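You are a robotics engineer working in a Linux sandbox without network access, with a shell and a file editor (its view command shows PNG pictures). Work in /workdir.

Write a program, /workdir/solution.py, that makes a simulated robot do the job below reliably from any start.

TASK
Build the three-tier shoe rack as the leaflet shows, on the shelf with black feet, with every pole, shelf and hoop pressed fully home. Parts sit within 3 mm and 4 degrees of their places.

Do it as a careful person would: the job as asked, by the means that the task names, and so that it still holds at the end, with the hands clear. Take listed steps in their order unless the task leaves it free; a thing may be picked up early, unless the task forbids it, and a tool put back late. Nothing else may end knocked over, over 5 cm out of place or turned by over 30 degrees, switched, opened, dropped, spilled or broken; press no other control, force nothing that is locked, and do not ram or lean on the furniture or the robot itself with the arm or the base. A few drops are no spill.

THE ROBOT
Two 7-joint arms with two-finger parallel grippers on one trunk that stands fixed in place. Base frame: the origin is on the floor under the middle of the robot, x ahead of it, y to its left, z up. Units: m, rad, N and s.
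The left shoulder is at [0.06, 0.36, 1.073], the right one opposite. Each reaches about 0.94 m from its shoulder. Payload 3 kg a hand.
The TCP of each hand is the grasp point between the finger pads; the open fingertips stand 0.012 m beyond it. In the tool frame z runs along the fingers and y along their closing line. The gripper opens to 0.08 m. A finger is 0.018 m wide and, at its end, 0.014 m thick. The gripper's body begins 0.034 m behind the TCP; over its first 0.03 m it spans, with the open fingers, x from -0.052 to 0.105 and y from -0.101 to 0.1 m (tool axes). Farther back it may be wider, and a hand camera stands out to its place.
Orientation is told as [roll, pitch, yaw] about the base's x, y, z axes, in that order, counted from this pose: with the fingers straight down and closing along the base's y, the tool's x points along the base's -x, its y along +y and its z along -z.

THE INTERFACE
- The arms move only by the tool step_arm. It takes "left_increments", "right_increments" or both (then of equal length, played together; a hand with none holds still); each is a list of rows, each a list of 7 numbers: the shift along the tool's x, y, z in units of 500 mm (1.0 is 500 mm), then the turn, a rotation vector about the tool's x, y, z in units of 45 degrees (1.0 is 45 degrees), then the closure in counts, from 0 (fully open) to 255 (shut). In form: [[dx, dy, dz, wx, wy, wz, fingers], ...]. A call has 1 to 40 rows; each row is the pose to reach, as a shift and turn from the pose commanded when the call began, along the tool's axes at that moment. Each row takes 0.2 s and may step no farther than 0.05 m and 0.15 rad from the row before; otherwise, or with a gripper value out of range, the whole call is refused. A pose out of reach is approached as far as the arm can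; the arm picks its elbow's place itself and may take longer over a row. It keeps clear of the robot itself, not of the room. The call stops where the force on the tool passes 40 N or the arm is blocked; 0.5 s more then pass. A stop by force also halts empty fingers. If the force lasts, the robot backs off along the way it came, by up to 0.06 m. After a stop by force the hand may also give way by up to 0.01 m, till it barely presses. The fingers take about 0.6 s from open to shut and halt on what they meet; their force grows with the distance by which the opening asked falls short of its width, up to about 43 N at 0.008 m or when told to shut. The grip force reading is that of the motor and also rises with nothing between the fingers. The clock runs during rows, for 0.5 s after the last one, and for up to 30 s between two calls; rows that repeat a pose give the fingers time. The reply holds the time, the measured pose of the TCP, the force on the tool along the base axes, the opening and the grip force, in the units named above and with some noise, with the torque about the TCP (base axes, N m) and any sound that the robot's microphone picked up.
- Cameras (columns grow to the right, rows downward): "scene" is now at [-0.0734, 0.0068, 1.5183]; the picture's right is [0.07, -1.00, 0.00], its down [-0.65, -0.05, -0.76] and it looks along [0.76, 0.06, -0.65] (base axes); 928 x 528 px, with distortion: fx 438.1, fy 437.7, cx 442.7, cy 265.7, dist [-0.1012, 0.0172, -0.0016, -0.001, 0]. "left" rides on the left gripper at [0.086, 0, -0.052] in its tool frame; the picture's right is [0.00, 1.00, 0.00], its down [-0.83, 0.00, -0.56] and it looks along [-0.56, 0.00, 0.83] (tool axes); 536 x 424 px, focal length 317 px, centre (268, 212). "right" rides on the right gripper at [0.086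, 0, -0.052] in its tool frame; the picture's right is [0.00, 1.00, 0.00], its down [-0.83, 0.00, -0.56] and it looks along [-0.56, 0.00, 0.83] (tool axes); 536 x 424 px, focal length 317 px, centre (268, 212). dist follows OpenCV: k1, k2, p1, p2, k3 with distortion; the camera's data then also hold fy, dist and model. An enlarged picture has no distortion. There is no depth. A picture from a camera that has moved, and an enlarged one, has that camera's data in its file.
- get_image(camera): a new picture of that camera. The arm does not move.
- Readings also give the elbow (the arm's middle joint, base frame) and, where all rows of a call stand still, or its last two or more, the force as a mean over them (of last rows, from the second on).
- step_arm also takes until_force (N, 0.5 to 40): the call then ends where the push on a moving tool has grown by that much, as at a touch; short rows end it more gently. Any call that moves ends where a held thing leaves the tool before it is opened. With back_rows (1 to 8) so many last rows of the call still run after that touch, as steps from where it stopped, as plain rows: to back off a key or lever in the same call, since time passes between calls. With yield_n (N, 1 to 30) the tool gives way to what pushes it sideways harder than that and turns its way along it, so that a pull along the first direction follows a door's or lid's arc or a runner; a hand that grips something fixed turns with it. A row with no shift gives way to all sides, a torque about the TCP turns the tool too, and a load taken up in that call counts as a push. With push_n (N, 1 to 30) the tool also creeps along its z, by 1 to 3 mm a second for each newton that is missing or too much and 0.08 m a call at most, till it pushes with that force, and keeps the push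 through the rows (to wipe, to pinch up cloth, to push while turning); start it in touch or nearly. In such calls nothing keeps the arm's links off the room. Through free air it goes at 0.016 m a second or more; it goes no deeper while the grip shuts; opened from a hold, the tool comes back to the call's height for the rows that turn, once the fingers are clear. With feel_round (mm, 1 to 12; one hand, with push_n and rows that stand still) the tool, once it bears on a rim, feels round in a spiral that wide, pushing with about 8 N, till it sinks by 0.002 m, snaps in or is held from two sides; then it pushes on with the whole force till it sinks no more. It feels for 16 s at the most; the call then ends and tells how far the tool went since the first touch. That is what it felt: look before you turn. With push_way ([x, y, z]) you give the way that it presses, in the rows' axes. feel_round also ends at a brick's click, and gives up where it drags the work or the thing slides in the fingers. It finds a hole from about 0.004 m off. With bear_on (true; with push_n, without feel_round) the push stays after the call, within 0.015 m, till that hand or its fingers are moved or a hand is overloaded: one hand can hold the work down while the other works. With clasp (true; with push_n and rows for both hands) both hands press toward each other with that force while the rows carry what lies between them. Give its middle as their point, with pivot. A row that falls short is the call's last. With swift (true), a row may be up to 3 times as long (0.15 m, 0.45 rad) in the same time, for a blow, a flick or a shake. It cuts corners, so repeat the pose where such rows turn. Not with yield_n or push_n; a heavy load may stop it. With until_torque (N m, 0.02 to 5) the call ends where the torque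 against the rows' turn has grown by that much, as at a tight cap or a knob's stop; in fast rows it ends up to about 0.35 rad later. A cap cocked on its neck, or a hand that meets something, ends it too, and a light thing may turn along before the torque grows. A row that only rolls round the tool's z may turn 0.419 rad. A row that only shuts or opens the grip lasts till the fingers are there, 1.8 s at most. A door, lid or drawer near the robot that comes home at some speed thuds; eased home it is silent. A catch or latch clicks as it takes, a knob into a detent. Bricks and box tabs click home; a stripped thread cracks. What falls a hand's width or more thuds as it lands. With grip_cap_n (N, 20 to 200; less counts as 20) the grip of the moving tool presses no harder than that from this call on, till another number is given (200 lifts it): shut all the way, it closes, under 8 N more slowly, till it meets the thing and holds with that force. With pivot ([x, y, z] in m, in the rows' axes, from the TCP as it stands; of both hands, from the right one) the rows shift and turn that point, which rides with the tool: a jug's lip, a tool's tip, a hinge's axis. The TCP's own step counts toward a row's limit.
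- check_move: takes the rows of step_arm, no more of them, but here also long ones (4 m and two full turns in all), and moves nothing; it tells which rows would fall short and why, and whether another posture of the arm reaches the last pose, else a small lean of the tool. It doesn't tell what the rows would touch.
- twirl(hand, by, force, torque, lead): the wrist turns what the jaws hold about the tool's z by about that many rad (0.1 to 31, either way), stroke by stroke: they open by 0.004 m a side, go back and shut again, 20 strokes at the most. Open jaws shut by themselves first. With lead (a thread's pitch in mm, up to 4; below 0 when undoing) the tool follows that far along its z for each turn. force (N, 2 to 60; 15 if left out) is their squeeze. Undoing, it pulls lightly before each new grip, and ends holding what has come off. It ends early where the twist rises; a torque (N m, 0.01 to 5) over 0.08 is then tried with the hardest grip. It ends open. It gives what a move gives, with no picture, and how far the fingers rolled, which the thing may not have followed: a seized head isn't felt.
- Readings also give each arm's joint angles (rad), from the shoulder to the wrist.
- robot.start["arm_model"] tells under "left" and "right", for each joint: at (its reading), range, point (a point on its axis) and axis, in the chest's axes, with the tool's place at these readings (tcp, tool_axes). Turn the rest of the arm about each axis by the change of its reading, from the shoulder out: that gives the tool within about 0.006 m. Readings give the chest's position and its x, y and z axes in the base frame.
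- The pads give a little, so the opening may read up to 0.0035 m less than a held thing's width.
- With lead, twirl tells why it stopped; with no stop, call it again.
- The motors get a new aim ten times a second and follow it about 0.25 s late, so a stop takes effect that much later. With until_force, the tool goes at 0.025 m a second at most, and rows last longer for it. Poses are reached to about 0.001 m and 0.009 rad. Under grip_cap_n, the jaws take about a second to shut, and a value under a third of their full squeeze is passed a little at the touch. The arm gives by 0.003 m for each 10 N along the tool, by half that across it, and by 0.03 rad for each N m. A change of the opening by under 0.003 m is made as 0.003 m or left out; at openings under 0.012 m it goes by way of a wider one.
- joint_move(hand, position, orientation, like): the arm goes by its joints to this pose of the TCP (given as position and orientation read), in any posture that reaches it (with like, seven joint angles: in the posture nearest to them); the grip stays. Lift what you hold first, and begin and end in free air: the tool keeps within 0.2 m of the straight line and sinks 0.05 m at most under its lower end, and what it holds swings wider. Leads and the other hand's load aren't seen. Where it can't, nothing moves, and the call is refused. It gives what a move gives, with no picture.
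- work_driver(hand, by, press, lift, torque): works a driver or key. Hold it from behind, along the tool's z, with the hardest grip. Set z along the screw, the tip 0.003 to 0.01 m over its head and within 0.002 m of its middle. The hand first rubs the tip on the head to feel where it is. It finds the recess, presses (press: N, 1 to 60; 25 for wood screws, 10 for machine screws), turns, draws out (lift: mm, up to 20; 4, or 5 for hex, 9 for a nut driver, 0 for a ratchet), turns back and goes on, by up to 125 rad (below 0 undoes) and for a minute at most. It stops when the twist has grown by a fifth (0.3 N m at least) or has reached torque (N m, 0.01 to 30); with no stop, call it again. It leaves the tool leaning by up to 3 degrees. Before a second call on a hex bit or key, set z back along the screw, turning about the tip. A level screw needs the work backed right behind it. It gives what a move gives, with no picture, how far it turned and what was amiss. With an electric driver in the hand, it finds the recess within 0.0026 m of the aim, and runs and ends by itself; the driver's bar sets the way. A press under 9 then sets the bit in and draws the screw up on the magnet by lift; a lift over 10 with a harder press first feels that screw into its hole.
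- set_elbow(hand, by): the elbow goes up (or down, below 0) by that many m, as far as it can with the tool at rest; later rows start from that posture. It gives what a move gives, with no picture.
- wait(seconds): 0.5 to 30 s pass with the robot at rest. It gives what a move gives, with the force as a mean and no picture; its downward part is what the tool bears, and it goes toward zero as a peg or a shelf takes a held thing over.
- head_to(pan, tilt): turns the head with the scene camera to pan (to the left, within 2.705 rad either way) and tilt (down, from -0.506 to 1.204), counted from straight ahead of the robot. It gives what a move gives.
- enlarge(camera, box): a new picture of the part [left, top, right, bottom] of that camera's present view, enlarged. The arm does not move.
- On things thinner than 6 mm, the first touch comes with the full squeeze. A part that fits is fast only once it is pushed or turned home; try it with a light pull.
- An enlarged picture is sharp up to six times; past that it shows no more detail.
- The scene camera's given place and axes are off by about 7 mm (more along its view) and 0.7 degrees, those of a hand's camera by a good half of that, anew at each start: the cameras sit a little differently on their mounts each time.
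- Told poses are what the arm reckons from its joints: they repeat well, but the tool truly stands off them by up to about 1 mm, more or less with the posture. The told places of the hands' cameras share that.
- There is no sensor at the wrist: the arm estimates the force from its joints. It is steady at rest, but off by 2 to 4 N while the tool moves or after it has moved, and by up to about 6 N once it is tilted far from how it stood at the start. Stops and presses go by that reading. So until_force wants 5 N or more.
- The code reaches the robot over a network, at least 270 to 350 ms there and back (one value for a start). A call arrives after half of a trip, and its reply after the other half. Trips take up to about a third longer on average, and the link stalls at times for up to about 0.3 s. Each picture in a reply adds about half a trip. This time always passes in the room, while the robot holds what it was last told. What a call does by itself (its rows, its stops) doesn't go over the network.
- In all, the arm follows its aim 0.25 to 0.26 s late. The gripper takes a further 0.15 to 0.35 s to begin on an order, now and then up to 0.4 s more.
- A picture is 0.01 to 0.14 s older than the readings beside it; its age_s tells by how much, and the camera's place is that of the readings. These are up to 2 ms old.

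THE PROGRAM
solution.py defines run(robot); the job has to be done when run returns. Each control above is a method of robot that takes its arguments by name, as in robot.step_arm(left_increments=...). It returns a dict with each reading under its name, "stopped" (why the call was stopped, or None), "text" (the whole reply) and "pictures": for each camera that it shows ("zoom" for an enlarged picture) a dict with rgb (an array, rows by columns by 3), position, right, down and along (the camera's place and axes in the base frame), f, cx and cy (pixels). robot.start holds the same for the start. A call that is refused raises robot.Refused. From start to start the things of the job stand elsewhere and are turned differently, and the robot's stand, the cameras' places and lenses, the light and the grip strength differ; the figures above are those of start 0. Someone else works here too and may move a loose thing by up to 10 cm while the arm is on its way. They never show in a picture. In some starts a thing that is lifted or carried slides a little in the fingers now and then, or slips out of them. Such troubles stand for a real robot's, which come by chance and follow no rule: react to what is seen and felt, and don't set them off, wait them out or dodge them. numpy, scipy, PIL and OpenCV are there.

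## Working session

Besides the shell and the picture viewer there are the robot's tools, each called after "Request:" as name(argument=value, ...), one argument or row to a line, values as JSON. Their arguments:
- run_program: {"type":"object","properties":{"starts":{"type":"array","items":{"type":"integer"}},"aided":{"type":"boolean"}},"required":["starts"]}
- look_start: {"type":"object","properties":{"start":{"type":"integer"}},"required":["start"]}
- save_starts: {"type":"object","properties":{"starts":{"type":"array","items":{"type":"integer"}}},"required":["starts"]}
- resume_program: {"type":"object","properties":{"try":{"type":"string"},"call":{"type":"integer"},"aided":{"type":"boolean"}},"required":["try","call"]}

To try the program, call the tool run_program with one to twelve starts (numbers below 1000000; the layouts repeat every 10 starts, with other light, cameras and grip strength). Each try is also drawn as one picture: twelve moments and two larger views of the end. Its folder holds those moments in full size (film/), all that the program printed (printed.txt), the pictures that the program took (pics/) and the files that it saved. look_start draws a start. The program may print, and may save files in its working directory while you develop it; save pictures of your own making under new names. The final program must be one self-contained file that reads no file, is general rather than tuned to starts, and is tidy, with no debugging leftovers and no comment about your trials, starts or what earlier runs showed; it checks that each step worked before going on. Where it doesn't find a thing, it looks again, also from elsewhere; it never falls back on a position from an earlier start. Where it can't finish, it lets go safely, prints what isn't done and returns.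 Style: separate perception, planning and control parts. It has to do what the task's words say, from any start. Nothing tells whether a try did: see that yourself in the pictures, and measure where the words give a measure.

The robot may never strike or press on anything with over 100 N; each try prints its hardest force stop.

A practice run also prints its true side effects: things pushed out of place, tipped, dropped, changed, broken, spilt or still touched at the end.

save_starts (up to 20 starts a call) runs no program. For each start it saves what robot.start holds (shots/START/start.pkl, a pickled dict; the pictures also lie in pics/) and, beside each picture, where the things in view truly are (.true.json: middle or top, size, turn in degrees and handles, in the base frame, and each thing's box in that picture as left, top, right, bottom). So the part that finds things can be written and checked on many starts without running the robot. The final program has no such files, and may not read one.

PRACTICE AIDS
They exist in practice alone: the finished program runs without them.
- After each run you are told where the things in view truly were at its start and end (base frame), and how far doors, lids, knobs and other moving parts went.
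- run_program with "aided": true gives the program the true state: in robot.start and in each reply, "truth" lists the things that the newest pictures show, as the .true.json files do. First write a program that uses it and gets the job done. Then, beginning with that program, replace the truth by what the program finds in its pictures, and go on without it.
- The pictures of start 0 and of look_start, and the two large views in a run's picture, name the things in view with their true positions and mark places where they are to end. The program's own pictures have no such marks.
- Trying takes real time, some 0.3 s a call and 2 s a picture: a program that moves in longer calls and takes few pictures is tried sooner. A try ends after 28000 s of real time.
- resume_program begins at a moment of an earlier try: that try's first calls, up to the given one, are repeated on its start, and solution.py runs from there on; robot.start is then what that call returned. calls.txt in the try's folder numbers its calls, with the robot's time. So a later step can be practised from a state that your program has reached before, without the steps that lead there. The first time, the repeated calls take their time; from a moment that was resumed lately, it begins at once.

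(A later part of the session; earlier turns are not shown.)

```bash
cd /workdir; cat dev/src/00_head* dev/src/10_perception*
```

```text
"""Builds the three-tier shoe rack: poles, grid shelf, poles, wood-topped shelf, hoops.

The file has four parts: perception (pictures to places), planning (places to tool poses),
control (arms and cameras) and the job, which runs the leaflet's steps and checks each one.
Units are m, rad and N; places are in the base frame unless a name says otherwise.
"""
import itertools
from contextlib import suppress
from dataclasses import dataclass, field
from functools import cached_property

import cv2
import numpy as np
from scipy.optimize import least_squares
from scipy.spatial.transform import Rotation

# The kit's dimensions.
SHELF_HALF = np.array([0.2525, 0.1])          # half length, half width
SOCKET_HALF = np.array([0.2405, 0.088])       # socket centres from the shelf's middle
SOCKET_RADIUS = 0.0105
SKIRT = 0.020                                 # from a shelf's top to where it bears on a pole
SPIGOT = 0.016
BOARD = 0.003                                 # the wood on the top shelf
FOOTED_HEIGHT = 0.0385                        # the footed shelf's top above the bench
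RESTING_HEIGHT = 0.065                        # a spare shelf's top above the bench
POLE_LENGTH = 0.188
POLE_RADIUS = 0.011
POLE_BORE = 0.0097
TIP_RADIUS = 0.0099                           # a pole is a little thinner at its lower end
POLE_RISE = 0.172                             # a seated pole's top above its socket
HOOP_HEIGHT = 0.0912                          # from a hoop's tips to the middle of its bar
HOOP_BEND = 0.033
HOOP_TUBE = 0.0077                            # radii: of the tube, a spigot and its end face
HOOP_SPIGOT = 0.0095
HOOP_TIP = 0.0088
HOOP_RESTING = 0.012                          # a spare hoop's tips above the bench
HOOP_BEHIND = 0.16                            # its middle beyond the last pole of its block
CORNERS = np.array([[-1, -1], [-1, 1], [1, 1], [1, -1]])
ENDS = ((0, 1), (2, 3))                       # the corners of each short end

# The stretch of bench that is searched, and a first guess of its height that the survey corrects.
BENCH_X = (0.50, 1.16)
BENCH_Y = (-0.66, 0.62)
BENCH_GUESS = 0.75

SIDES = {'left': 1, 'right': -1}
UP = np.array([0.0, 0.0, 1.0])
ZERO = np.zeros(3)


class Trouble(Exception):
    """A step could not be done."""


def turn(vector):
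    return Rotation.from_rotvec(vector).as_matrix()


def turn_vector(matrix):
    return Rotation.from_matrix(matrix).as_rotvec()


def yawed(angle):
    return turn([0.0, 0.0, angle])


def level_axes(along):
    return np.column_stack([along, np.cross(UP, along), UP])


def unit(vector):
    return vector / np.linalg.norm(vector, axis=-1, keepdims=True)


def flat(vector):
    return np.array([vector[0], vector[1], 0.0])


def length(vector):
    return float(np.linalg.norm(vector))


# ---------------------------------------------------------------------------------------------
# Perception
# ---------------------------------------------------------------------------------------------

class View:
    """A picture without distortion. `mount` (shift, turn) corrects the camera's told pose."""

    def __init__(self, picture, mount):
        self.rgb = np.asarray(picture['rgb'], np.float32)
        self.told_position = np.array(picture['position'], float)
        self.told_axes = np.column_stack([picture['right'], picture['down'], picture['along']])
        self.f = picture['f']
        self.centre = np.array([picture['cx'], picture['cy']]) - 0.5
        self.remount(mount)

    def remount(self, mount):
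        self.mount = mount
        self.position = self.told_position + self.told_axes @ mount[:3]
        self.axes = self.told_axes @ turn(mount[3:])

    def project(self, points):
        local = (points - self.position) @ self.axes
        return self.f * local[..., :2] / np.maximum(local[..., 2:], 1e-3) + self.centre

    def shows(self, points, margin=2):
        pixels = self.project(points)
        return ((pixels > margin) & (pixels < np.array(self.rgb.shape[1::-1]) - 1 - margin)).all(-1)

    @cached_property
    def smooth(self):
        return cv2.GaussianBlur(self.rgb, (0, 0), 0.7)

    def colours(self, points):
        """The picture's colours at a table of places."""
        return cv2.remap(self.smooth, np.float32(self.project(points)), None, cv2.INTER_LINEAR)

    def footprint(self, z):
        """Corners of the picture on the level plane at height z, cut off far away."""
        height, width = self.rgb.shape[:2]
        pixels = np.array([[0, 0], [width, 0], [0, height], [width, height]])
        rays = np.column_stack([(pixels - self.centre) / self.f, np.ones(4)]) @ self.axes.T
        return self.position + rays * ((z - self.position[2]) / np.minimum(rays[:, 2:], -0.1))

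    def flatten(self, centre, half, step, axes=np.eye(3)):
        """The picture as it lies on a plane, where it is valid, and the plane's points."""
        across, down = (step * np.arange(-round(h / step), round(h / step) + 1) for h in half)
        points = centre + across[None, :, None] * axes[:, 0] + down[:, None, None] * axes[:, 1]
        pixels = self.project(points).astype(np.float32)
        blur = max(0.6, 0.4 * step * self.f / length(centre - self.position))
        image = cv2.remap(cv2.GaussianBlur(self.rgb, (0, 0), blur), pixels, None,
                          cv2.INTER_LINEAR, borderMode=cv2.BORDER_REPLICATE)
        return image, self.shows(points), points


class Sighting:
    """A ring's middle as seen in a view: `point` lies on the ray to it, at the assumed height."""

    def __init__(self, view, point, radius, quality):
        self.view, self.point, self.radius, self.quality = view, point, radius, quality
        self.bearing = unit((point - view.position) @ view.axes)

    def miss(self, point):
        """The offset of a place from the ray."""
        ray, offset = self.view.axes @ self.bearing, point - self.view.position
        return offset - ray * (offset @ ray)

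    def at_height(self, z):
        ray = self.view.axes @ self.bearing
        return self.view.position + ray * (z - self.view.position[2]) / ray[2]


def circle_points(angles):
    return np.column_stack([np.cos(angles), np.sin(angles)])


def brightness(image):
    return image.mean(-1) / 130


def warmth(image):
    return (image[..., 0] - image[..., 2]) / 130


def redness(image):
    return 2.5 * (image[..., 0] - image[..., 2]) / (image.sum(-1) + 40)


def tint(image):
    return np.log((image[..., 0] + 8) / (image[..., 1] + 8))


def copper(image, valid):
    """1 where the picture is clearly redder than its grey parts, 0 where it is grey."""
    tints = tint(image)
    return np.clip((tints - np.percentile(tints[valid], 25) - 0.03) / 0.08, 0, 1)


# A ring's radius, and the shade that rises from its inside to its outside.
RINGS = {'socket': (SOCKET_RADIUS, brightness), 'pole': (POLE_BORE, warmth)}


def ring_response(shade, valid, radius, width):
    """How well the shade rises outward on a circle round each pixel (1 at best)."""
    slope_y, slope_x = np.gradient(cv2.GaussianBlur(shade, (0, 0), width))
    weight = valid / (np.hypot(slope_x, slope_y) + 0.02)
    reach = int(radius + 3 * width)
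    y, x = np.mgrid[-reach:reach + 1, -reach:reach + 1]
    distance = np.hypot(x, y) + 1e-6
    ring = np.exp(-0.5 * ((distance - radius) / width) ** 2)
    ring /= ring.sum() * distance
    return sum(cv2.filter2D(np.float32(slope * weight), -1, np.float32(ring * way),
                            borderType=cv2.BORDER_CONSTANT)
               for slope, way in ((slope_x, x), (slope_y, y)))


def fit_ring(view, guess, kind, search=0.006, axes=np.eye(3)):
    """The socket or pole top near `guess`, fitted to its rim; None if there is none."""
    radius, shading = RINGS[kind]
    step = 0.0002
    image, valid, points = view.flatten(guess, [radius + search + 0.003] * 2, step, axes)
    shade = shading(image)
    response = ring_response(shade, valid, radius / step, 1.5)
    response[np.linalg.norm(points - guess, axis=-1) > search] = -1
    row, column = np.unravel_index(response.argmax(), response.shape)
    circle = np.array([column, row, radius / step])
    spokes = circle_points(np.linspace(0, 2 * np.pi, 120, endpoint=False))
    pixels_per_step = np.linalg.norm(
        view.project(guess + step * spokes @ axes[:, :2].T) - view.project(guess), axis=1)
    grain = np.clip(0.7 / pixels_per_step, 1.0, 3.0)

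    def along_spokes(values, offsets):
        radii = circle[2] + grain[:, None] * offsets
        places = np.float32(circle[:2] + spokes[:, None] * radii[..., None])
        return cv2.remap(np.float32(values), places, None, cv2.INTER_LINEAR)

    def off_circle(trial):
        return (np.linalg.norm(rim - trial[:2], axis=1) - trial[2]) / grain[good]

    for span in (3.5, 2.5):
        offsets = np.arange(-span, span + 0.1, 0.25)
        rise = along_spokes(shade, offsets + 1) - along_spokes(shade, offsets - 1)
        steepest = rise.argmax(1)
        good = (steepest > 0) & (steepest < len(offsets) - 1) & (rise.max(1) > 0.03)
        good &= along_spokes(valid, offsets).min(1) > 0.5
        if good.sum() < 25:
            return None
        weights = np.clip(rise - 0.7 * rise.max(1, keepdims=True), 0, None) + 1e-9
        radii = circle[2] + grain * (weights @ offsets / weights.sum(1))
        rim = (circle[:2] + spokes * radii[:, None])[good]
        circle = least_squares(off_circle, circle, loss='cauchy', f_scale=0.5).x
    quality = (np.abs(off_circle(circle)) < 1.0).sum() / len(spokes)
    if quality < 0.45 or abs(circle[2] * step / radius - 1) > 0.1:
        return None
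    point = points[0, 0] + step * (axes[:, :2] @ circle[:2])
    return Sighting(view, point, circle[2] * step, quality)


def find_rings(view, z, kind):
    """All sockets or pole tops that the view shows at about height z over the bench."""
    step = 0.0007
    corners = view.footprint(z)[:, :2]
    low = np.maximum(corners.min(0), [BENCH_X[0], BENCH_Y[0]])
    high = np.minimum(corners.max(0), [BENCH_X[1], BENCH_Y[1]])
    if (high - low).min() < 0.03:
        return []
    radius, shading = RINGS[kind]
    image, valid, points = view.flatten(np.append((low + high) / 2, z), (high - low) / 2, step)
    response = ring_response(shading(image), valid, radius / step, 1.0)
    peaks = (response == cv2.dilate(response, np.ones((21, 21)))) & (response > 0.3)
    best = points[peaks][np.argsort(-response[peaks])[:12]]
    rings = [fit_ring(view, point, kind, search=0.002) for point in best]
    return [ring for ring in rings if ring]


def find_all_rings(views, z, kind):
    """The rings of several overlapping views, each once."""
    rings = []
    for ring in sorted((r for view in views for r in find_rings(view, z, kind)),
                       key=lambda r: -r.quality):
        if all(length(ring.point - other.point) > 0.012 for other in rings):
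            rings.append(ring)
    return rings


@dataclass
class Part:
    """A part's pose: its middle, and axes along its length, across it and upward."""
    middle: np.ndarray
    axes: np.ndarray

    def point(self, along=0.0, across=0.0, up=0.0):
        return self.middle + self.axes @ [along, across, up]

    @property
    def yaw(self):
        return np.arctan2(self.axes[1, 0], self.axes[0, 0])

    def moved(self, shift, twist=ZERO, pivot=None):
        """The part shifted, and turned about `pivot` or else its middle."""
        pivot = self.middle if pivot is None else pivot
        rotation = turn(twist)
        return type(self)(pivot + shift + rotation @ (self.middle - pivot), rotation @ self.axes)


@dataclass
class Shelf(Part):
    """A shelf; its middle is that of its top."""
    sightings: dict = field(default_factory=dict)

    def sockets(self, up=0.0):
        return np.array([self.point(*(corner * SOCKET_HALF), up) for corner in CORNERS])

    def misfit(self):
        sockets = self.sockets()
        return max(length(seen.miss(sockets[k])) for k, seen in self.sightings.items())

    def facing(self, way):
        """The same shelf with its length axis toward `way`."""
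        if self.axes[:, 0] @ way >= 0:
            return self
        return Shelf(self.middle, self.axes * [-1, -1, 1],
                     {(k + 2) % 4: seen for k, seen in self.sightings.items()})


def fit_shelf(guess, sightings, stiffness, pivot=None):
    """The pose that puts the sockets on their rays. `stiffness` weighs the guess in each of the
    pivot's x, y, z and the three turns against a ray's miss of one m."""

    def misses(change):
        sockets = guess.moved(*np.split(change, 2), pivot).sockets()
        return np.concatenate([change * stiffness]
                              + [seen.miss(sockets[k]) for k, seen in sightings.items()])

    shelf = guess.moved(*np.split(least_squares(misses, np.zeros(6)).x, 2), pivot)
    shelf.sightings = sightings
    return shelf


LYING_LEVEL = np.array([0, 0, 0, 10, 10, 0])
ON_THE_BENCH = np.array([0, 0, 1, 10, 10, 0])
IN_THE_HAND = np.array([0.02, 0.02, 0.02, 0.002, 0.002, 0.002])


def sight_end(view, shelf, end, kind, search):
    """The two sockets (or pole tops) of one end of a shelf, by corner, as far as they show."""
    places = shelf.sockets()[list(end)]
    single = {}
    for lower in (0, 0.02, -0.02, 0.04)[:1 + int(search / 0.012)]:
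        rings = [ring for ring in find_rings(view, places[:, 2].mean() - lower, kind)
                 if ring.quality > 0.6]
        misses = [[ring.miss(place) for ring in rings] for place in places]
        pairs = [(length(a - b) + 0.1 * length(a + b), i, j)
                 for (i, a), (j, b) in itertools.product(*map(enumerate, misses))
                 if i != j and length(a + b) < 2 * search and length(a - b) < 0.004 + search / 3]
        if pairs:
            return dict(zip(end, (rings[k] for k in min(pairs)[1:])))
        single.update({corner: ring for corner, place in zip(end, places) for ring in rings
                       if length(ring.miss(place)) < 0.006})
    return single


def find_shelves(views, z):
    """The level shelves at about height z of which at least three sockets show."""
    rings = [ring for ring in find_all_rings(views, z, 'socket') if ring.quality > 0.7]
    found = []
    for first, second in itertools.permutations(rings, 2):
        end = second.point - first.point
        scale = length(end) / (2 * SOCKET_HALF[1])
        if abs(scale - 1) > 0.08:
            continue
        along = np.cross(unit(end), UP)
        side = along * 2 * SOCKET_HALF[0] * scale
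        sightings = {0: first, 1: second}
        for corner, place in ((2, second.point + side), (3, first.point + side)):
            nearest = min(rings, key=lambda ring: length(ring.point - place))
            if length(nearest.point - place) < 0.025:
                sightings[corner] = nearest
        if len(sightings) >= 3:
            guess = Shelf((first.point + second.point + side) / 2,
                          np.column_stack([along, unit(end), UP]))
            shelf = fit_shelf(guess, sightings, LYING_LEVEL)
< truncated lines 364-407 >
...nd with their tops at about height z."""
    poles = []
    for ring in find_all_rings(views, z, 'pole'):
        toward = unit(flat(ring.view.position - ring.point))
        flank = ring.point + toward * POLE_RADIUS - 0.02 * UP
        image, _, _ = ring.view.flatten(flank, (0.005, 0.012), 0.001,
                                        np.column_stack([np.cross(UP, toward), UP, toward]))
        inside, _, _ = ring.view.flatten(ring.point, (0.005, 0.005), 0.001)
        coppery = np.median(redness(image)) - np.median(redness(inside)) > 0.2
        if coppery and ring.quality > 0.75 and abs(ring.radius / POLE_BORE - 1) < 0.07:
            poles.append(ring)
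    return poles


def sort_parts(views):
    """The footed shelf, which is the lowest, the spare shelves by name, and the poles."""
    shelves = find_shelves(views, BENCH_GUESS + RESTING_HEIGHT - 0.01)[:3]
    if len(shelves) < 3:
        raise Trouble('not all shelves were found')
    wooden = max(shelves, key=lambda shelf: top_redness(views, shelf))
    footed, grid = sorted((shelf for shelf in shelves if shelf is not wooden),
                          key=lambda shelf: shelf.middle[2])
    poles = find_poles(views, footed.middle[2] - FOOTED_HEIGHT + POLE_LENGTH)[:8]
    if len(poles) < 8:
        raise Trouble('not all poles were found')
    return footed.facing([0, 1, 0]), {'grid': grid, 'wood-topped': wooden}, poles


class Pole(Part):
    """A pole; its middle is that of its lower end."""

    @property
    def top(self):
        return self.point(up=POLE_LENGTH)


def fit_pole(view, guess, grip):
    """A held pole, swung about `grip` till its lower end lies on the outline that the view shows
    near the guess, and how well that fits (1 at best)."""
    step, search, tip = 0.0001, 60, guess.middle
    toward = flat(view.position - tip)
    if length(toward) < 2 * TIP_RADIUS or not view.shows(tip):
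        return guess, 0.0
    bearing = np.arctan2(toward[1], toward[0])
    grazing = np.arccos(TIP_RADIUS / length(toward))
    flank = np.linspace(0.002, 0.035, 20)
    angles = grazing * np.concatenate([np.linspace(-0.93, 0.93, 50), np.repeat([1, -1], 20)])
    rises = np.concatenate([np.zeros(50), flank, flank])
    normals = circle_points(bearing + angles)
    outline = tip + np.outer(rises, guess.axes[:, 2])
    outline[:, :2] += TIP_RADIUS * normals
    rays = outline - view.position
    outline = view.position + rays * (tip[2] - view.position[2]) / rays[:, 2:]
    reach = np.abs(outline - tip).max(0)[:2] + (search + 25) * step
    image, valid, points = view.flatten(tip, reach, step)
    tinted = copper(image, valid)

    def window(values, place):
        column, row = np.round((place - points[0, 0, :2]) / step).astype(int)
        return values[row - search:row + search + 1, column - search:column + search + 1]

    # The shiny pole mirrors many edges; its outline is the edge with copper on one side only.
    score = 0
    for place, out in zip(outline[:, :2], 0.001 * normals):
        change = window(image, place + out / 4) - window(image, place - out / 4)
        edge = np.linalg.norm(change, axis=-1)
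        outside = window(tinted, place + out / 2)
        score += window(valid, place + out) / len(outline) * (
            edge / (edge + 15) * (1 - outside) + 0.3 * (window(tinted, place - 2 * out) - outside))
    row, column = np.unravel_index(score.argmax(), score.shape)
    if max(abs(row - search), abs(column - search)) == search:
        return guess, 0.0
    shift = step * np.array([column - search, row - search, 0])
    twist = np.cross(tip - grip, shift) / length(tip - grip) ** 2
    return guess.moved(ZERO, twist, grip), score.max()


def pole_drop(view, pole, eye):
    """How much lower a held pole's end shows in this view, given its bearing from `eye`."""
    toward, ray = view.position - pole.middle, pole.middle - eye
    spokes = circle_points(np.arctan2(toward[1], toward[0]) + np.linspace(-1.0, 1.0, 15))
    drops = np.arange(-0.024, 0.0241, 0.0005)
    rims = (pole.middle + TIP_RADIUS * np.column_stack([spokes, np.zeros(15)])
            + np.outer(drops, ray / -ray[2])[:, None])
    body, inner, outer = (view.colours(rims + rise * UP) for rise in (0.004, 0.001, -0.001))
    edges = np.linalg.norm(inner - outer, axis=-1)
    redder = np.clip((tint(body) - tint(outer)) / 0.15, 0, 1)
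    scores = np.median(edges / (edges + 15) * redder, axis=1)
    note('drop', drops[scores.argmax()], scores.max(), scores[np.abs(drops - drops[scores.argmax()]) > 0.003].max())
    return drops[scores.argmax()] if scores.max() > 0.4 else 0.0


def hoop_sections():
    """Centres, directions and radii of cross-sections along a hoop, in its own axes."""
    leg, shoulder = SOCKET_HALF[1], HOOP_HEIGHT - HOOP_BEND
    half = [(leg, 0, z, 0, 0, 1, HOOP_SPIGOT) for z in np.arange(0.004, 0.0135, 0.0015)]
    half += [(leg, 0, z, 0, 0, 1, HOOP_TUBE) for z in np.arange(0.033, shoulder, 0.003)]
    half += [(leg - HOOP_BEND * (1 - cos), 0, shoulder + HOOP_BEND * sin, -sin, 0, cos, HOOP_TUBE)
             for cos, sin in circle_points(np.linspace(0, np.pi / 2, 12))]
    half += [(x, 0, HOOP_HEIGHT, -1, 0, 0, HOOP_TUBE)
             for x in np.arange(0.004, leg - HOOP_BEND, 0.008)]
    return np.split(np.vstack([half, np.multiply(half, [-1, 1, 1, -1, 1, 1, 1])]), [3, 6], axis=1)


class Hoop(Part):
    """A hoop; its middle lies between its tips."""

    def tips(self):
        return np.array([self.point(along) for along in (-SOCKET_HALF[1], SOCKET_HALF[1])])

    def outline(self, eye):
        """Points of the outline as seen from `eye`, and the way out of it, in the hoop's axes."""
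        eye = (eye - self.middle) @ self.axes
        centres, ways, radii = hoop_sections()
        toward = np.cross(ways, np.cross(eye - centres, ways))
        grazing = np.arccos(np.minimum(radii / np.linalg.norm(toward, axis=1, keepdims=True), 1))
        facing, beside = unit(toward), np.cross(ways, unit(toward))
        normals = [np.cos(grazing) * facing + side * np.sin(grazing) * beside for side in (1, -1)]
        points = [centres + radii * outward for outward in normals]
        for along in (-SOCKET_HALF[1], SOCKET_HALF[1]):
            angles = np.arctan2(eye[1], eye[0] - along) + np.linspace(-0.9, 0.9, 12)
            spokes = np.column_stack([circle_points(angles), np.zeros(12)])
            points.append([along, 0, 0] + HOOP_TIP * spokes)
            normals.append(unit(np.cross(np.cross(UP, spokes), eye - points[-1])))
        return np.vstack(points), np.vstack(normals)


def copper_edges(view, points, normals, search):
    """The edges with copper inside that lie nearest to outline points, and which were found."""
    offsets = np.linspace(-search, search, 81)
    distances = np.linalg.norm(points - view.position, axis=1, keepdims=True)
    pixel = np.maximum(distances / view.f, 0.00015)
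    lines = [points[:, None] + normals[:, None] * (offsets + k * pixel)[..., None]
             for k in (-3, -1, 1, 3)]
    inside, inner, outer, outside = map(view.colours, lines)
    redder = np.clip(tint(inside) - tint(outside) - 0.05, 0, 0.2)
    score = np.linalg.norm(inner - outer, axis=-1) * redder
    score *= view.shows(lines[0]) & view.shows(lines[-1])
    best = score.argmax(1)
    found = (score.max(1) > 1.0) & (best > 0) & (best < len(offsets) - 1)
    return points + normals * offsets[best, None], found


def fit_hoop(guess, views, floor, freedoms=range(6)):
    """The pose that puts a hoop's outline on its edges, and the least share of the outline that
    then fits in a view. What lies under the height `floor` is hidden in the holes."""
    free = np.eye(6)[list(freedoms)]
    change = np.zeros(len(free))

    def changed(trial):
        return guess.moved(*np.split(trial @ free, 2))

    def misses(trial):
        hoop = changed(trial)
        return [((hoop.middle + points @ hoop.axes.T - edges) * normals).sum(1)
                for points, edges, normals in matches]

    for search in (0.007, 0.004, 0.002, 0.0015):
        hoop, matches, counts = changed(change), [], []
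        for view in views:
            points, normals = hoop.outline(view.position)
            places, normals = hoop.middle + points @ hoop.axes.T, normals @ hoop.axes.T
            edges, found = copper_edges(view, places, normals, search)
            shown = view.shows(places) & (places[:, 2] > floor + 0.002)
            matches.append([values[found & shown] for values in (points, edges, normals)])
            counts.append(max(shown.sum(), 40))
        change = least_squares(lambda trial: np.concatenate([*misses(trial), 0.002 * trial]),
                               change, loss='cauchy', f_scale=search / 6, x_scale=0.001).x
    return changed(change), min((np.abs(miss) < 0.001).sum() / count
                                for miss, count in zip(misses(change), counts))


def hoop_behind(tops):
    """Where to look for a hoop: it shares its block with this row of poles."""
    along = unit(flat(tops[-1] - tops[0]))
    middle = tops[-1] + HOOP_BEHIND * along + (HOOP_RESTING - POLE_LENGTH) * UP
    return Hoop(middle, level_axes(along))


def likeliest_hoop(views, hoops, shifts):
    """Of these hoops, each with each shift, the one with most copper inside its outline."""
    def scores(hoop, view):
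        points, normals = hoop.outline(view.position)
        chosen = np.flatnonzero(points[:, 2] > SPIGOT)[::2]
        places = hoop.middle + points[chosen] @ hoop.axes.T + shifts[:, None]
        inside, outside = (tint(view.colours(places + reach * normals[chosen] @ hoop.axes.T))
                           for reach in (-0.004, 0.004))
        return (np.clip(inside - outside, -0.25, 0.25) * view.shows(places, 10)).sum(1)

    table = np.array([sum(scores(hoop, view) for view in views) for hoop in hoops])
    hoop, shift = np.unravel_index(table.argmax(), table.shape)
    return hoops[hoop].moved(shifts[shift])


def find_hoop(view, guess, search):
    """The hoop that stands within `search` of the guess; None if there is none."""
    steps = np.arange(-search, search, 0.004)
    hoops = [guess.moved(ZERO, yaw * UP) for yaw in np.arange(-0.4, 0.41, 0.05)]
    hoop = likeliest_hoop([view], hoops, np.array(list(itertools.product(steps, steps, [0.0]))))
    hoop, share = fit_hoop(hoop, [view], guess.middle[2] + SPIGOT, freedoms=(0, 1, 2, 5))
    note('find_hoop', hoop.middle, hoop.axes[:, 0], share)
    return hoop if share > 0.55 else None


def find_slid_hoop(views, guess, grip, tool, floor):
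    """A hoop that has slid between the finger pads, or turned on them or about its held leg."""
    steps = np.arange(-0.016, 0.017, 0.004)
    hoops = [guess.moved(ZERO, yaw * guess.axes[:, 2], grip).moved(ZERO, angle * tool[:, 1], grip)
             for yaw in np.arange(-0.24, 0.25, 0.04) for angle in np.arange(-0.48, 0.49, 0.04)]
    shifts = np.array(list(itertools.product(steps, [0.0], steps))) @ tool.T
    return fit_hoop(likeliest_hoop(views, hoops, shifts), views, floor)


def anchor(view, sightings, places):
    """Turns and shifts a view a little, so that the sighted sockets lie at the given places."""
    first = view.mount

    def misses(change):
        view.remount(first + change)
        return np.concatenate([seen.miss(place) for seen, place in zip(sightings, places)]
                              + [change * np.repeat([0.05, 0.02], 3)])

    view.remount(first + least_squares(misses, np.zeros(6)).x)


# How far each camera's mount is shifted and turned as a rule.
MOUNT_SPREADS = {'scene': (0.007, 0.012), 'left': (0.004, 0.007), 'right': (0.004, 0.007)}


def calibrate(views, base, poles):
    """Remounts the views of all three cameras till they agree on the sockets of the footed shelf
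    and the tops of the loose poles, as first sighted from the head. Gives the shelf and tops."""
    spreads = np.repeat(list(MOUNT_SPREADS.values()), 3)
    first_tops = np.array([pole.point for pole in poles])

    def marks(values):
        mounts, shift, yaw, moves = np.split(values, np.cumsum([len(spreads), 3, 1]))
        for camera, mount in zip(MOUNT_SPREADS, mounts.reshape(-1, 6)):
            for view in views[camera]:
                view.remount(mount)
        shelf = base.moved(shift, yaw * UP)
        heights = np.full(len(poles), shelf.middle[2] - FOOTED_HEIGHT + POLE_LENGTH)
        tops = np.column_stack([first_tops[:, :2] + moves.reshape(-1, 2), heights])
        return shelf, np.vstack([shelf.sockets(), tops])

    def misses(values):
        places = marks(values)[1]
        return np.concatenate([seen.miss(places[k]) / 0.0004 for _, k, seen in sightings]
                              + [values[:len(spreads)] / spreads])

    from_head = [('scene', k, seen) for k, seen in (*base.sightings.items(), *enumerate(poles, 4))]
    values = np.zeros(len(spreads) + 4 + 2 * len(poles))
    # The poles stand close together, so they are only matched once the sockets have been.
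    for count, search in ((4, 0.045), (4, 0.008), (None, 0.012)):
        places = marks(values)[1][:count]
        sightings = [(side, k, fit_ring(view, place, 'socket' if k < 4 else 'pole', search))
                     for side, sign in SIDES.items() for view in views[side]
                     for k, place in enumerate(places)
                     if (place - base.middle)[1] * sign > 0 and view.shows(place, 12)]
        sightings = from_head + [(side, k, seen) for side, k, seen in sightings
                                 if seen and seen.quality > 0.7]
        for loss in ('soft_l1', 'cauchy'):
            values = least_squares(misses, values, loss=loss, f_scale=2, x_scale=0.001, ftol=1e-4).x
    shelf, places = marks(values)
    agreeing = [camera for camera, k, seen in sightings if length(seen.miss(places[k])) < 0.001]
    note('calibrate', len(sightings), [agreeing.count(camera) for camera in views], max(length(seen.miss(places[k])) for _, k, seen in sightings), values[:18].reshape(3, 6).round(4).tolist())
    if min(map(agreeing.count, views)) < 8 or len(agreeing) < 0.85 * len(sightings):
        raise Trouble('the cameras could not be calibrated')
    return shelf, list(places[4:])


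def find_bench_edge(views, shelf, z):
    """The x of the bench's front edge: the first long, sharp change of colour before `shelf`."""
    step = 0.001
    xs = np.arange(shelf.sockets()[:, 0].min() - 0.06, BENCH_X[0] - 0.05, -step)
    points = np.stack(np.broadcast_arrays(
        xs[:, None], shelf.middle[1] + np.arange(-0.15, 0.15, 0.002), z), axis=-1)
    change = np.zeros(len(xs))
    for view in views:
        image = cv2.remap(cv2.GaussianBlur(view.rgb, (0, 0), 1.0),
                          np.float32(view.project(points)), None, cv2.INTER_LINEAR)
        steps = np.linalg.norm(image[4:] - image[:-4], axis=-1) * view.shows(points, 12)[2:-2]
        change[2:-2] = np.maximum(change[2:-2], np.median(steps, axis=1))
    return xs[np.argmax(change > 0.5 * change.max())]
```

```bash
cd /workdir; sed -n 275,330p dev/src/10_perception.py; cat dev/src/20_planning.py dev/src/30_control.py
```

```text
            nearest = min(rings, key=lambda ring: length(ring.point - place))
            if length(nearest.point - place) < 0.025:
                sightings[corner] = nearest
        if len(sightings) >= 3:
            guess = Shelf((first.point + second.point + side) / 2,
                          np.column_stack([along, unit(end), UP]))
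            shelf = fit_shelf(guess, sightings, LYING_LEVEL)
            if shelf.misfit() < 0.005:
                found.append(shelf)
    shelves = []
    for shelf in sorted(found, key=lambda s: -sum(r.quality for r in s.sightings.values())):
        taken = [id(ring) for other in shelves for ring in other.sightings.values()]
        if all(id(ring) not in taken for ring in shelf.sightings.values()):
            shelves.append(shelf)
    return shelves


def find_deck(views, deck, kinds):
    """Where a shelf of the rack has been shifted to; None if it isn't seen. `kinds` tells for its
    corners whether a socket or a pole's top shows there."""
    rises = {'socket': 0.0, 'pole': POLE_RISE}
    rings = {kind: find_all_rings(views, deck.middle[2] + rises[kind], kind)
             for kind in set(kinds.values())}
    marks = [(k, ring.point) for k, kind in kinds.items() for ring in rings[kind]
             if length(flat(ring.point - deck.sockets()[k])) < 0.15]
    fits = []
    for chosen in itertools.combinations(marks, min(len(kinds), 3)):
        corners, points = map(np.array, zip(*chosen))
        if len(set(corners)) == len(corners):
            model, seen = (CORNERS[corners] * SOCKET_HALF) @ [1, 1j], points @ [1, 1j, 0]
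            yaw = np.angle(np.vdot(model - model.mean(), seen))
            middles = seen - model * np.exp(1j * yaw)
            fits.append((np.abs(middles - middles.mean()).max(), yaw, middles.mean()))
    misfit, yaw, middle = min(fits, key=lambda fit: fit[0], default=(np.inf, 0, 0))
    note('find_deck', len(marks), misfit, yaw, middle)
    if misfit > 0.003:
        return None
    return Shelf(np.array([middle.real, middle.imag, deck.middle[2]]), yawed(yaw))


def top_redness(views, shelf):
    """How brown the middle of a shelf's top looks."""
    values = []
    for view in views:
        image, valid, _ = view.flatten(shelf.middle, (0.2, 0.05), 0.004, shelf.axes)
        values.extend(redness(image)[valid])
    return np.median(values)


def find_poles(views, z):
    """The tops of the poles that stand with their tops at about height z."""
    poles = []
    for ring in find_all_rings(views, z, 'pole'):
        toward = unit(flat(ring.view.position - ring.point))
        flank = ring.point + toward * POLE_RADIUS - 0.02 * UP
        image, _, _ = ring.view.flatten(flank, (0.005, 0.012), 0.001,
# ---------------------------------------------------------------------------------------------
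# Planning
# ---------------------------------------------------------------------------------------------

FINGERS_DOWN = np.diag([-1.0, 1.0, -1.0])
FINGERTIP = 0.012                             # beyond the TCP
FINGER_EDGE = 0.008                           # from a fingertip's middle
PALM = 0.034                                  # behind the TCP
HAND_HALF_WIDTH = 0.102
EASY_SPAN = 0.692                             # shoulder to wrist, with the elbow still bent
POLE_GRIP = 0.018                             # the TCP's depth under a held pole's top
HOOP_GRIP = 0.053                             # the TCP's height over a held hoop's tips
HOOP_TILT = 48                                # degrees; keeps the forearm off the rack
DROOP = 0.115                                 # of a shelf that is held by its end
SAG = 75.0                                    # more droop for each m that it pries the fingers open
RAISED = 0.3                                  # a carried shelf points up, to settle into the hand
TURNED_IN = 0.08
WRIST = 0.21                                  # behind the TCP
WRIST_ASIDE = 0.47                            # the best y for the wrist of a level hand
LANE = np.array([0.36, 0.483, 0.0])           # where that wrist rises with a shelf
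CAMERA = np.array([0.086, 0.0, -0.052])       # in the tool's axes
PRESSES = (33.0, 38.0, 45.0)                  # forces that are tried in turn on a joint

# Joint angles that the arms should stay near.
PARKED = (-0.2, -0.8, 0.0, 2.3, 0.0, 1.3, -0.2)
REACHING = (0.1, 0.3, 0.0, 1.9, 0.0, 0.7)
WATCHING = (-0.3, -0.45, 0.85, 1.9, -0.5, 0.65, -2.2)
LEVEL_HAND = (-0.5, 0.4, 0.1, 2.6, 2.6, 1.5, -1.5)

# The palm, the hand camera and the box opposite it, as corners in the tool's axes.
HAND_BOXES = (((-0.024, -0.102, -0.06), (0.024, 0.102, -PALM)),
              ((-0.032, -0.102, -0.10), (0.032, 0.102, -0.06)),
              ((0.068, -0.016, -0.08), (0.108, 0.016, -0.038)),
              ((-0.052, -0.018, -0.10), (-0.03, 0.018, -0.05)))
HAND_POINTS = np.array([point for low, high in HAND_BOXES for point in itertools.product(
    *(np.linspace(a, b, 2 + int((b - a) / 0.008)) for a, b in zip(low, high)))])


def tool_axes(tilt, heading=0.0, roll=0.0):
    """Fingers down, tilted toward `heading` and rolled about themselves, all in degrees.
    Without roll the camera is behind the fingers; at 180 it is ahead of them."""
    tilt, heading, roll = np.radians([tilt, heading, roll])
    return yawed(heading) @ turn([0.0, -tilt, 0.0]) @ FINGERS_DOWN @ yawed(roll)


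def reaching_posture(side, axes):
    """Joint angles for a tool that points downward; the camera turns by way of the outside."""
    camera = np.cross(axes[:, 1], -UP)
    twist = np.arctan2(SIDES[side] * camera[1], -camera[0])
    return (*REACHING, 0.15 - (twist + 2 * np.pi * (twist < -2.0)))


class Reach:
    """How far an arm has to stretch for a pose."""

    def __init__(self, model, chest):
        points, along = np.array(model['point']), np.array(model['tool_axes'][2])
        wrist = points[5] - model['tcp']
        self.shoulder = points[1] + chest
        self.behind = -wrist @ along
        self.aside = length(wrist + self.behind * along)

    def span(self, position, axes):
        offset = position - self.behind * axes[:, 2] - self.shoulder
        axial = offset @ axes[:, 2]
        return np.hypot(axial, length(offset - axial * axes[:, 2]) - self.aside)

    def heading(self, position):
        offset = position - self.shoulder
        return np.degrees(np.arctan2(offset[1], offset[0]))

    def least_tilt(self, position, heading=0.0):
        for tilt in range(0, 90):
            if self.span(position, tool_axes(tilt, heading)) < EASY_SPAN:
                return tilt
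        raise Trouble('a place is out of reach')


@dataclass
class Column:
    """Something to keep clear of, from its top down to the bench."""
    top: np.ndarray
    half: np.ndarray
    axes: np.ndarray

    @classmethod
    def of_pole(cls, top):
        return cls(top, np.full(2, POLE_RADIUS), np.eye(3))

    @classmethod
    def of_shelf(cls, shelf):
        return cls(shelf.middle, SHELF_HALF, shelf.axes)

    def distance(self, points):
        local = (points - self.top) @ self.axes
        outside = np.column_stack([np.abs(local[:, :2]) - self.half, local[:, 2]])
        apart = np.linalg.norm(np.maximum(outside, 0), axis=1)
        return (apart + np.minimum(outside.max(1), 0)).min()


def clearance(position, axes, columns):
    points = position + HAND_POINTS @ axes.T
    return min((column.distance(points) for column in columns), default=np.inf)


def first_clear(choices, room, enough=0.012):
    """The first choice that leaves enough room, or else the one that leaves most."""
    return max(choices, key=lambda choice: min(room(choice), enough))


def plan_pole(side, reach, top, socket, columns):
    """The tool's axes for taking the pole at `top` and for setting it into `socket`.
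    Both have the same tilt, so the pole stays upright."""
    heading = reach.heading(socket) / 2
    least = reach.least_tilt(socket + (POLE_LENGTH - POLE_GRIP + 0.03) * UP, heading)
    # Tilted far, a camera behind the fingers would lose sight of the pole's tip.
    choices = [(tilt, -SIDES[side] * swing, 0) for swing in (0, -25, 90, 75, 105)
               for tilt in (least, least + 6, least + 12, 16, 20) if least <= tilt <= 20]
    choices += [(max(least, 10), SIDES[side] * swing, 180) for swing in (0, -20, 20)]
    grip, lifted = top - POLE_GRIP * UP, top + 0.06 * UP
    choices = [choice for choice in choices if reach.span(lifted, tool_axes(*choice)) < EASY_SPAN]
    if not choices:
        raise Trouble('a pole is out of reach')
    tilt, swing, roll = first_clear(choices, lambda c: clearance(grip, tool_axes(*c), columns))
    return tool_axes(tilt, swing, roll), tool_axes(tilt, heading, roll)


def calibration_poses(side, target, z):
    """Tool poses at height z from which the hand camera sees `target` from different sides."""
    for tilt, heading, roll, ahead in ((0, 0, 0, 0.07), (22, 0, 0, 0.16),
                                       (0, -60, 0, 0.03), (20, 20, 180, 0.0)):
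        axes = tool_axes(tilt, SIDES[side] * heading, roll)
        yield flat(target) - ahead * np.cross(axes[:, 1], UP) + z * UP, axes


def watching_pose(side, middle):
    """The tool pose from which a hand's camera sees all of a shelf at `middle` from above."""
    axes = tool_axes(64, 0, 180)
    return middle + [-0.24, 0.015 * SIDES[side], 0.42] - axes @ CAMERA, axes


def plan_shelf_grip(side, shelf):
    """The level tool's pose at a shelf's near end, with the palm against it. The grip is off
    centre where that keeps the wrist from straying out beside the bench."""
    wrist = shelf.point(-SHELF_HALF[0] + PALM - WRIST)
    across = np.clip(WRIST_ASIDE * SIDES[side] - wrist[1], -0.037, 0.025)
    return (shelf.point(-SHELF_HALF[0] + PALM, across, -0.005),
            tool_axes(90, np.degrees(shelf.yaw), -90 * SIDES[side]))


def shelf_axes(yaw, raised=0.0):
    return yawed(yaw) @ turn([0.0, -raised, 0.0])


def rising_path(side, start, height):
    """Places of the TCP with the held shelf's axes, in short stages, up beside the rack. The shelf
    is turned in a little, as the wrist can't roll to point straight away from the shoulder."""
    yaw = -TURNED_IN * SIDES[side]
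    lane = LANE * [1, SIDES[side], 0] + WRIST * yawed(yaw)[:, 0]
    yield lane + (start[2] + 0.05) * UP, shelf_axes(yaw, RAISED / 3)
    for z in np.linspace(start[2] + 0.12, height, 2 + int((height - start[2] - 0.12) / 0.08)):
        yield lane - 0.015 * yawed(yaw)[:, 0] + z * UP, shelf_axes(yaw, RAISED)


def swinging_path(side, goal, goal_yaw):
    """The same from there to over the rack. The shelf swings round before it comes forward, which
    keeps the arm off the wall."""
    yaw = -TURNED_IN * SIDES[side]
    first = LANE * [1, SIDES[side], 0] + goal[2] * UP
    last = goal - WRIST * yawed(goal_yaw)[:, 0]
    for share in np.linspace(0, 1, 7)[1:]:
        heading = yaw + share * (goal_yaw - yaw)
        wrist = first + (last - first) * [share ** 2, share, share]
        yield wrist + WRIST * yawed(heading)[:, 0], shelf_axes(heading, RAISED)


def plan_hoop_grip(side, reach, hoop, columns):
    """The tool's pose at a hoop's near leg. The rack leaves no room for the hand but outside."""
    leg = hoop.point(-SOCKET_HALF[1], up=HOOP_GRIP)
    choices = [tool_axes(HOOP_TILT, np.degrees(hoop.yaw) - SIDES[side] * swing)
               for swing in (52, 57, 47, 62, 42)]
    choices = [axes for axes in choices if reach.span(leg, axes) < EASY_SPAN]
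    if not choices:
        raise Trouble('a hoop is out of reach')
    axes = first_clear(choices, lambda axes: clearance(leg, axes, columns), 0.01)
    return leg - 0.002 * unit(flat(axes[:, 2])), axes


def plan_press(reach, spot):
    """The tool's pose with the lowest edge of the shut fingertips on `spot`."""
    heading = reach.heading(spot) / 2
    tilt = reach.least_tilt(spot + 0.045 * UP, heading)
    axes = tool_axes(tilt, heading, 180)
    return spot - axes @ [-FINGER_EDGE * min(tilt / 10, 1), 0, FINGERTIP], axes


def search_offsets():
    """Where to aim, relative to a hole, as one try after another misses it."""
    yield from (ZERO, ZERO, ZERO)
    for k in (0, 3, 1, 4, 2, 5):
        yield yawed(k * np.pi / 3) @ [0.0012, 0, 0]


# ---------------------------------------------------------------------------------------------
# Control
# ---------------------------------------------------------------------------------------------

class Slipped(Trouble):
    """The held thing has left the fingers."""


class Blocked(Trouble):
    """The arm met something, or fell short of its goal."""


class Arm:
    """One arm with its gripper; `link.readings` holds the newest reply."""

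    def __init__(self, link, side):
        self.link, self.side = link, side
        start = link.readings
        self.reach = Reach(start['arm_model'][side], np.array(start['chest position']))
        self.closure = 0
        self.parked = False

    def read(self, name):
        return np.array(self.link.readings[f'{self.side}_{name}'])

    @property
    def position(self):
        return self.read('position')

    @property
    def axes(self):
        return Rotation.from_euler('xyz', self.read('orientation')).as_matrix() @ FINGERS_DOWN

    @property
    def gap(self):
        return float(self.read('finger_gap'))

    def local(self, points):
        return (points - self.position) @ self.axes

    def world(self, points):
        return self.position + points @ self.axes.T

    def shift(self, offset, twist=ZERO, pace=0.03, spin=0.1, touch=None):
        """A straight move by `offset` and `twist`, at most `pace` and `spin` a row.
        With `touch` it ends where the force grows by that much; tells if it ran to its end."""
        count = int(np.ceil(max(length(offset) / pace, length(twist) / spin, 1)))
        calls = -(-count // 40)
        count = -(-count // calls)
        options = {'until_force': touch} if touch else {}
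        self.parked = False
        for _ in range(calls):
            whole = np.concatenate([offset @ self.axes / 0.5, twist @ self.axes / (np.pi / 4)])
            step = whole / (calls * count)
            rows = [[*(step * (k + 1)).tolist(), self.closure] for k in range(count)]
            stopped = self.link.call('step_arm', **{f'{self.side}_increments': rows}, **options)
            if stopped and 'left the tool' in stopped:
                raise Slipped(f'a part slipped out of the {self.side} hand')
            if stopped and not touch:
                raise Blocked(f'the {self.side} arm was stopped')
            if stopped:
                return False
        return True

    def glide(self, position, axes=None, **how):
        twist = ZERO if axes is None else turn_vector(axes @ self.axes.T)
        return self.shift(position - self.position, twist, **how)

    def go(self, position, axes=None, within=0.002, **how):
        """A straight move through free air, made good until the tool is there."""
        for _ in range(3):
            self.glide(position, axes, **how)
            askew = 0 if axes is None else length(turn_vector(axes @ self.axes.T))
            if length(position - self.position) < within and askew < 0.006 + 3 * within:
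                return
        if length(position - self.position) > 0.006 + within:
            raise Blocked(f'the {self.side} arm fell short')

    def swing(self, position, axes, posture=None):
        """A move by the joints, which also brings the arm into a known posture."""
        posture = reaching_posture(self.side, axes) if posture is None else posture
        angles = Rotation.from_matrix(axes @ FINGERS_DOWN).as_euler('xyz')
        self.parked = False
        if self.link.call('joint_move', hand=self.side, position=position.tolist(),
                          orientation=angles.tolist(), like=[float(q) for q in posture]):
            raise Blocked(f'the {self.side} arm was stopped')

    def park(self):
        if not self.parked:
            self.swing(np.array([0.38, 0.47 * SIDES[self.side], 1.25]), tool_axes(15), PARKED)
            self.parked = True

    def jaws(self, gap):
        """Opens the fingers to `gap`, or shuts them with 0."""
        closure = round(255 * (1 - gap / 0.08))
        if closure != self.closure or abs(self.gap - gap) > 0.004:
            self.closure = closure
            self.link.call('step_arm', **{f'{self.side}_increments': [[0, 0, 0, 0, 0, 0, closure]]})

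    def press(self, force, drift=ZERO):
        """Presses down in steps until a joint snaps or the force is reached, then eases off. The
        tool goes sideways by `drift` for each m that it sinks. The arm bends under the load, which
        is made good and then taken back. Tells whether it snapped, and the lowest height."""
        start, axes, idle = self.position, self.axes, self.read('force')[2]
        offset, twist, snaps = ZERO, ZERO, self.link.snaps
        stride = 0.0025 if drift.any() else 0.005

        def goal():
            return start + (start[2] - self.position[2]) * (drift - UP)

        for _ in range(20):
            missing = force - self.read('force')[2] + idle
            done = missing < 1.5 or self.link.snaps > snaps
            depth = 0.0 if done else np.clip(missing / 3000, 0.0015, stride)
            step, bend = goal() - self.position - depth * UP, turn_vector(axes @ self.axes.T)
            if length(step) > 0.0004:
                if not self.shift(step, bend, pace=0.002, touch=30):
                    return self.link.snaps > snaps, self.position[2]
                offset, twist = offset + step, twist + bend
            if done:
                break
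        lowest = self.position[2]
        self.shift(goal() - start - offset, -twist, pace=0.005)
        return self.link.snaps > snaps, lowest

    def back_off(self, gap):
        """Opens the fingers to `gap` and draws them back along themselves."""
        self.jaws(gap)
        self.shift(-0.065 * self.axes[:, 2], pace=0.012)


class Link:
    """The calls to the robot, with the newest readings and a count of the snaps heard."""

    def __init__(self, robot):
        self.robot, self.readings, self.snaps = robot, robot.start, 0

    def call(self, name, **arguments):
        try:
            self.readings = getattr(self.robot, name)(**arguments)
        except self.robot.Refused as refusal:
            raise Blocked(f'{name} was refused: {refusal}') from refusal
        self.snaps += str(self.readings.get('heard', '')).count('snap')
        return self.readings['stopped']

    def picture(self, camera):
        return self.robot.get_image(camera=camera)['pictures'][camera]

    def enlarged(self, camera, box):
        return self.robot.enlarge(camera=camera, box=[round(b) for b in box])['pictures']['zoom']


class Cameras:
    """Takes views, with each camera's mount error as far as it is known."""

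    def __init__(self, link, arms):
        self.link, self.arms = link, arms
        self.mounts = {name: np.zeros(6) for name in ('scene', *arms)}
        self.lenses = {name: link.readings['pictures'][name] for name in self.mounts}
        self.seats = {}
        for side, arm in arms.items():
            view = View(self.lenses[side], self.mounts[side])
            self.seats[side] = arm.local(view.position), arm.axes.T @ view.axes

    def turn_head(self, pan, tilt):
        self.link.call('head_to', pan=pan, tilt=tilt)
        self.lenses['scene'] = self.link.picture('scene')

    def whole(self, side):
        return View(self.link.picture(side), self.mounts[side])

    def pixels(self, camera, points):
        """Where places lie in a camera's whole picture."""
        lens, mount = self.lenses[camera], self.mounts[camera]
        if camera == 'scene':
            position = np.array(lens['position'])
            axes = np.column_stack([lens['right'], lens['down'], lens['along']])
        else:
            arm = self.arms[camera]
            position, axes = arm.world(self.seats[camera][0]), arm.axes @ self.seats[camera][1]
        local = (np.atleast_2d(points) - position - axes @ mount[:3]) @ axes @ turn(mount[3:])
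        matrix = np.array([[lens['f'], 0, lens['cx']], [0, lens.get('fy', lens['f']), lens['cy']],
                           [0, 0, 1]])
        distortion = np.array(lens.get('dist', np.zeros(5)), float)
        return cv2.projectPoints(local, np.zeros(3), np.zeros(3), matrix, distortion)[0][:, 0]

    def enlarge(self, camera, middle, size):
        whole = np.array(self.lenses[camera]['rgb'].shape[1::-1])
        size = whole * np.clip((size / whole).max(), 1 / 6, 1)
        corner = np.clip(middle - size / 2, 0, whole - size)
        return View(self.link.enlarged(camera, [*corner, *(corner + size)]), self.mounts[camera])

    def close_up(self, camera, points, margin):
        """An enlarged view of these places, with `margin` (m) round them."""
        corners = np.array(list(itertools.product((-margin, margin), repeat=3))) * [1, 1, 0.5]
        pixels = self.pixels(camera, (np.atleast_2d(points)[:, None] + corners).reshape(-1, 3))
        return self.enlarge(camera, (pixels.min(0) + pixels.max(0)) / 2, np.ptp(pixels, axis=0))

    def sight(self, camera, shelf, kind='socket', search=0.01, ends=ENDS):
        """The sockets of a shelf, or the pole tops in their places, from a close-up of each end."""
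        sightings = {}
        for end in ends:
            view = self.close_up(camera, shelf.sockets()[list(end)], 0.015 + search)
            sightings.update(sight_end(view, shelf, end, kind, search))
        return sightings

    def survey(self, camera, low, high):
        """Overlapping enlarged views of the bench between two heights."""
        whole = np.array(self.lenses[camera]['rgb'].shape[1::-1])
        corners = np.array(list(itertools.product(BENCH_X, BENCH_Y, (low, high))))
        pixels = np.clip(self.pixels(camera, corners), 0, whole)
        span = np.ptp(pixels, axis=0)
        counts = np.ceil(span / ([210, 112] if camera == 'scene' else whole / 2)).astype(int)
        return [self.enlarge(camera, pixels.min(0) + span * (np.array(cell) + 0.5) / counts,
                             span / counts + 16)
                for cell in itertools.product(range(counts[0]), range(counts[1]))]
```

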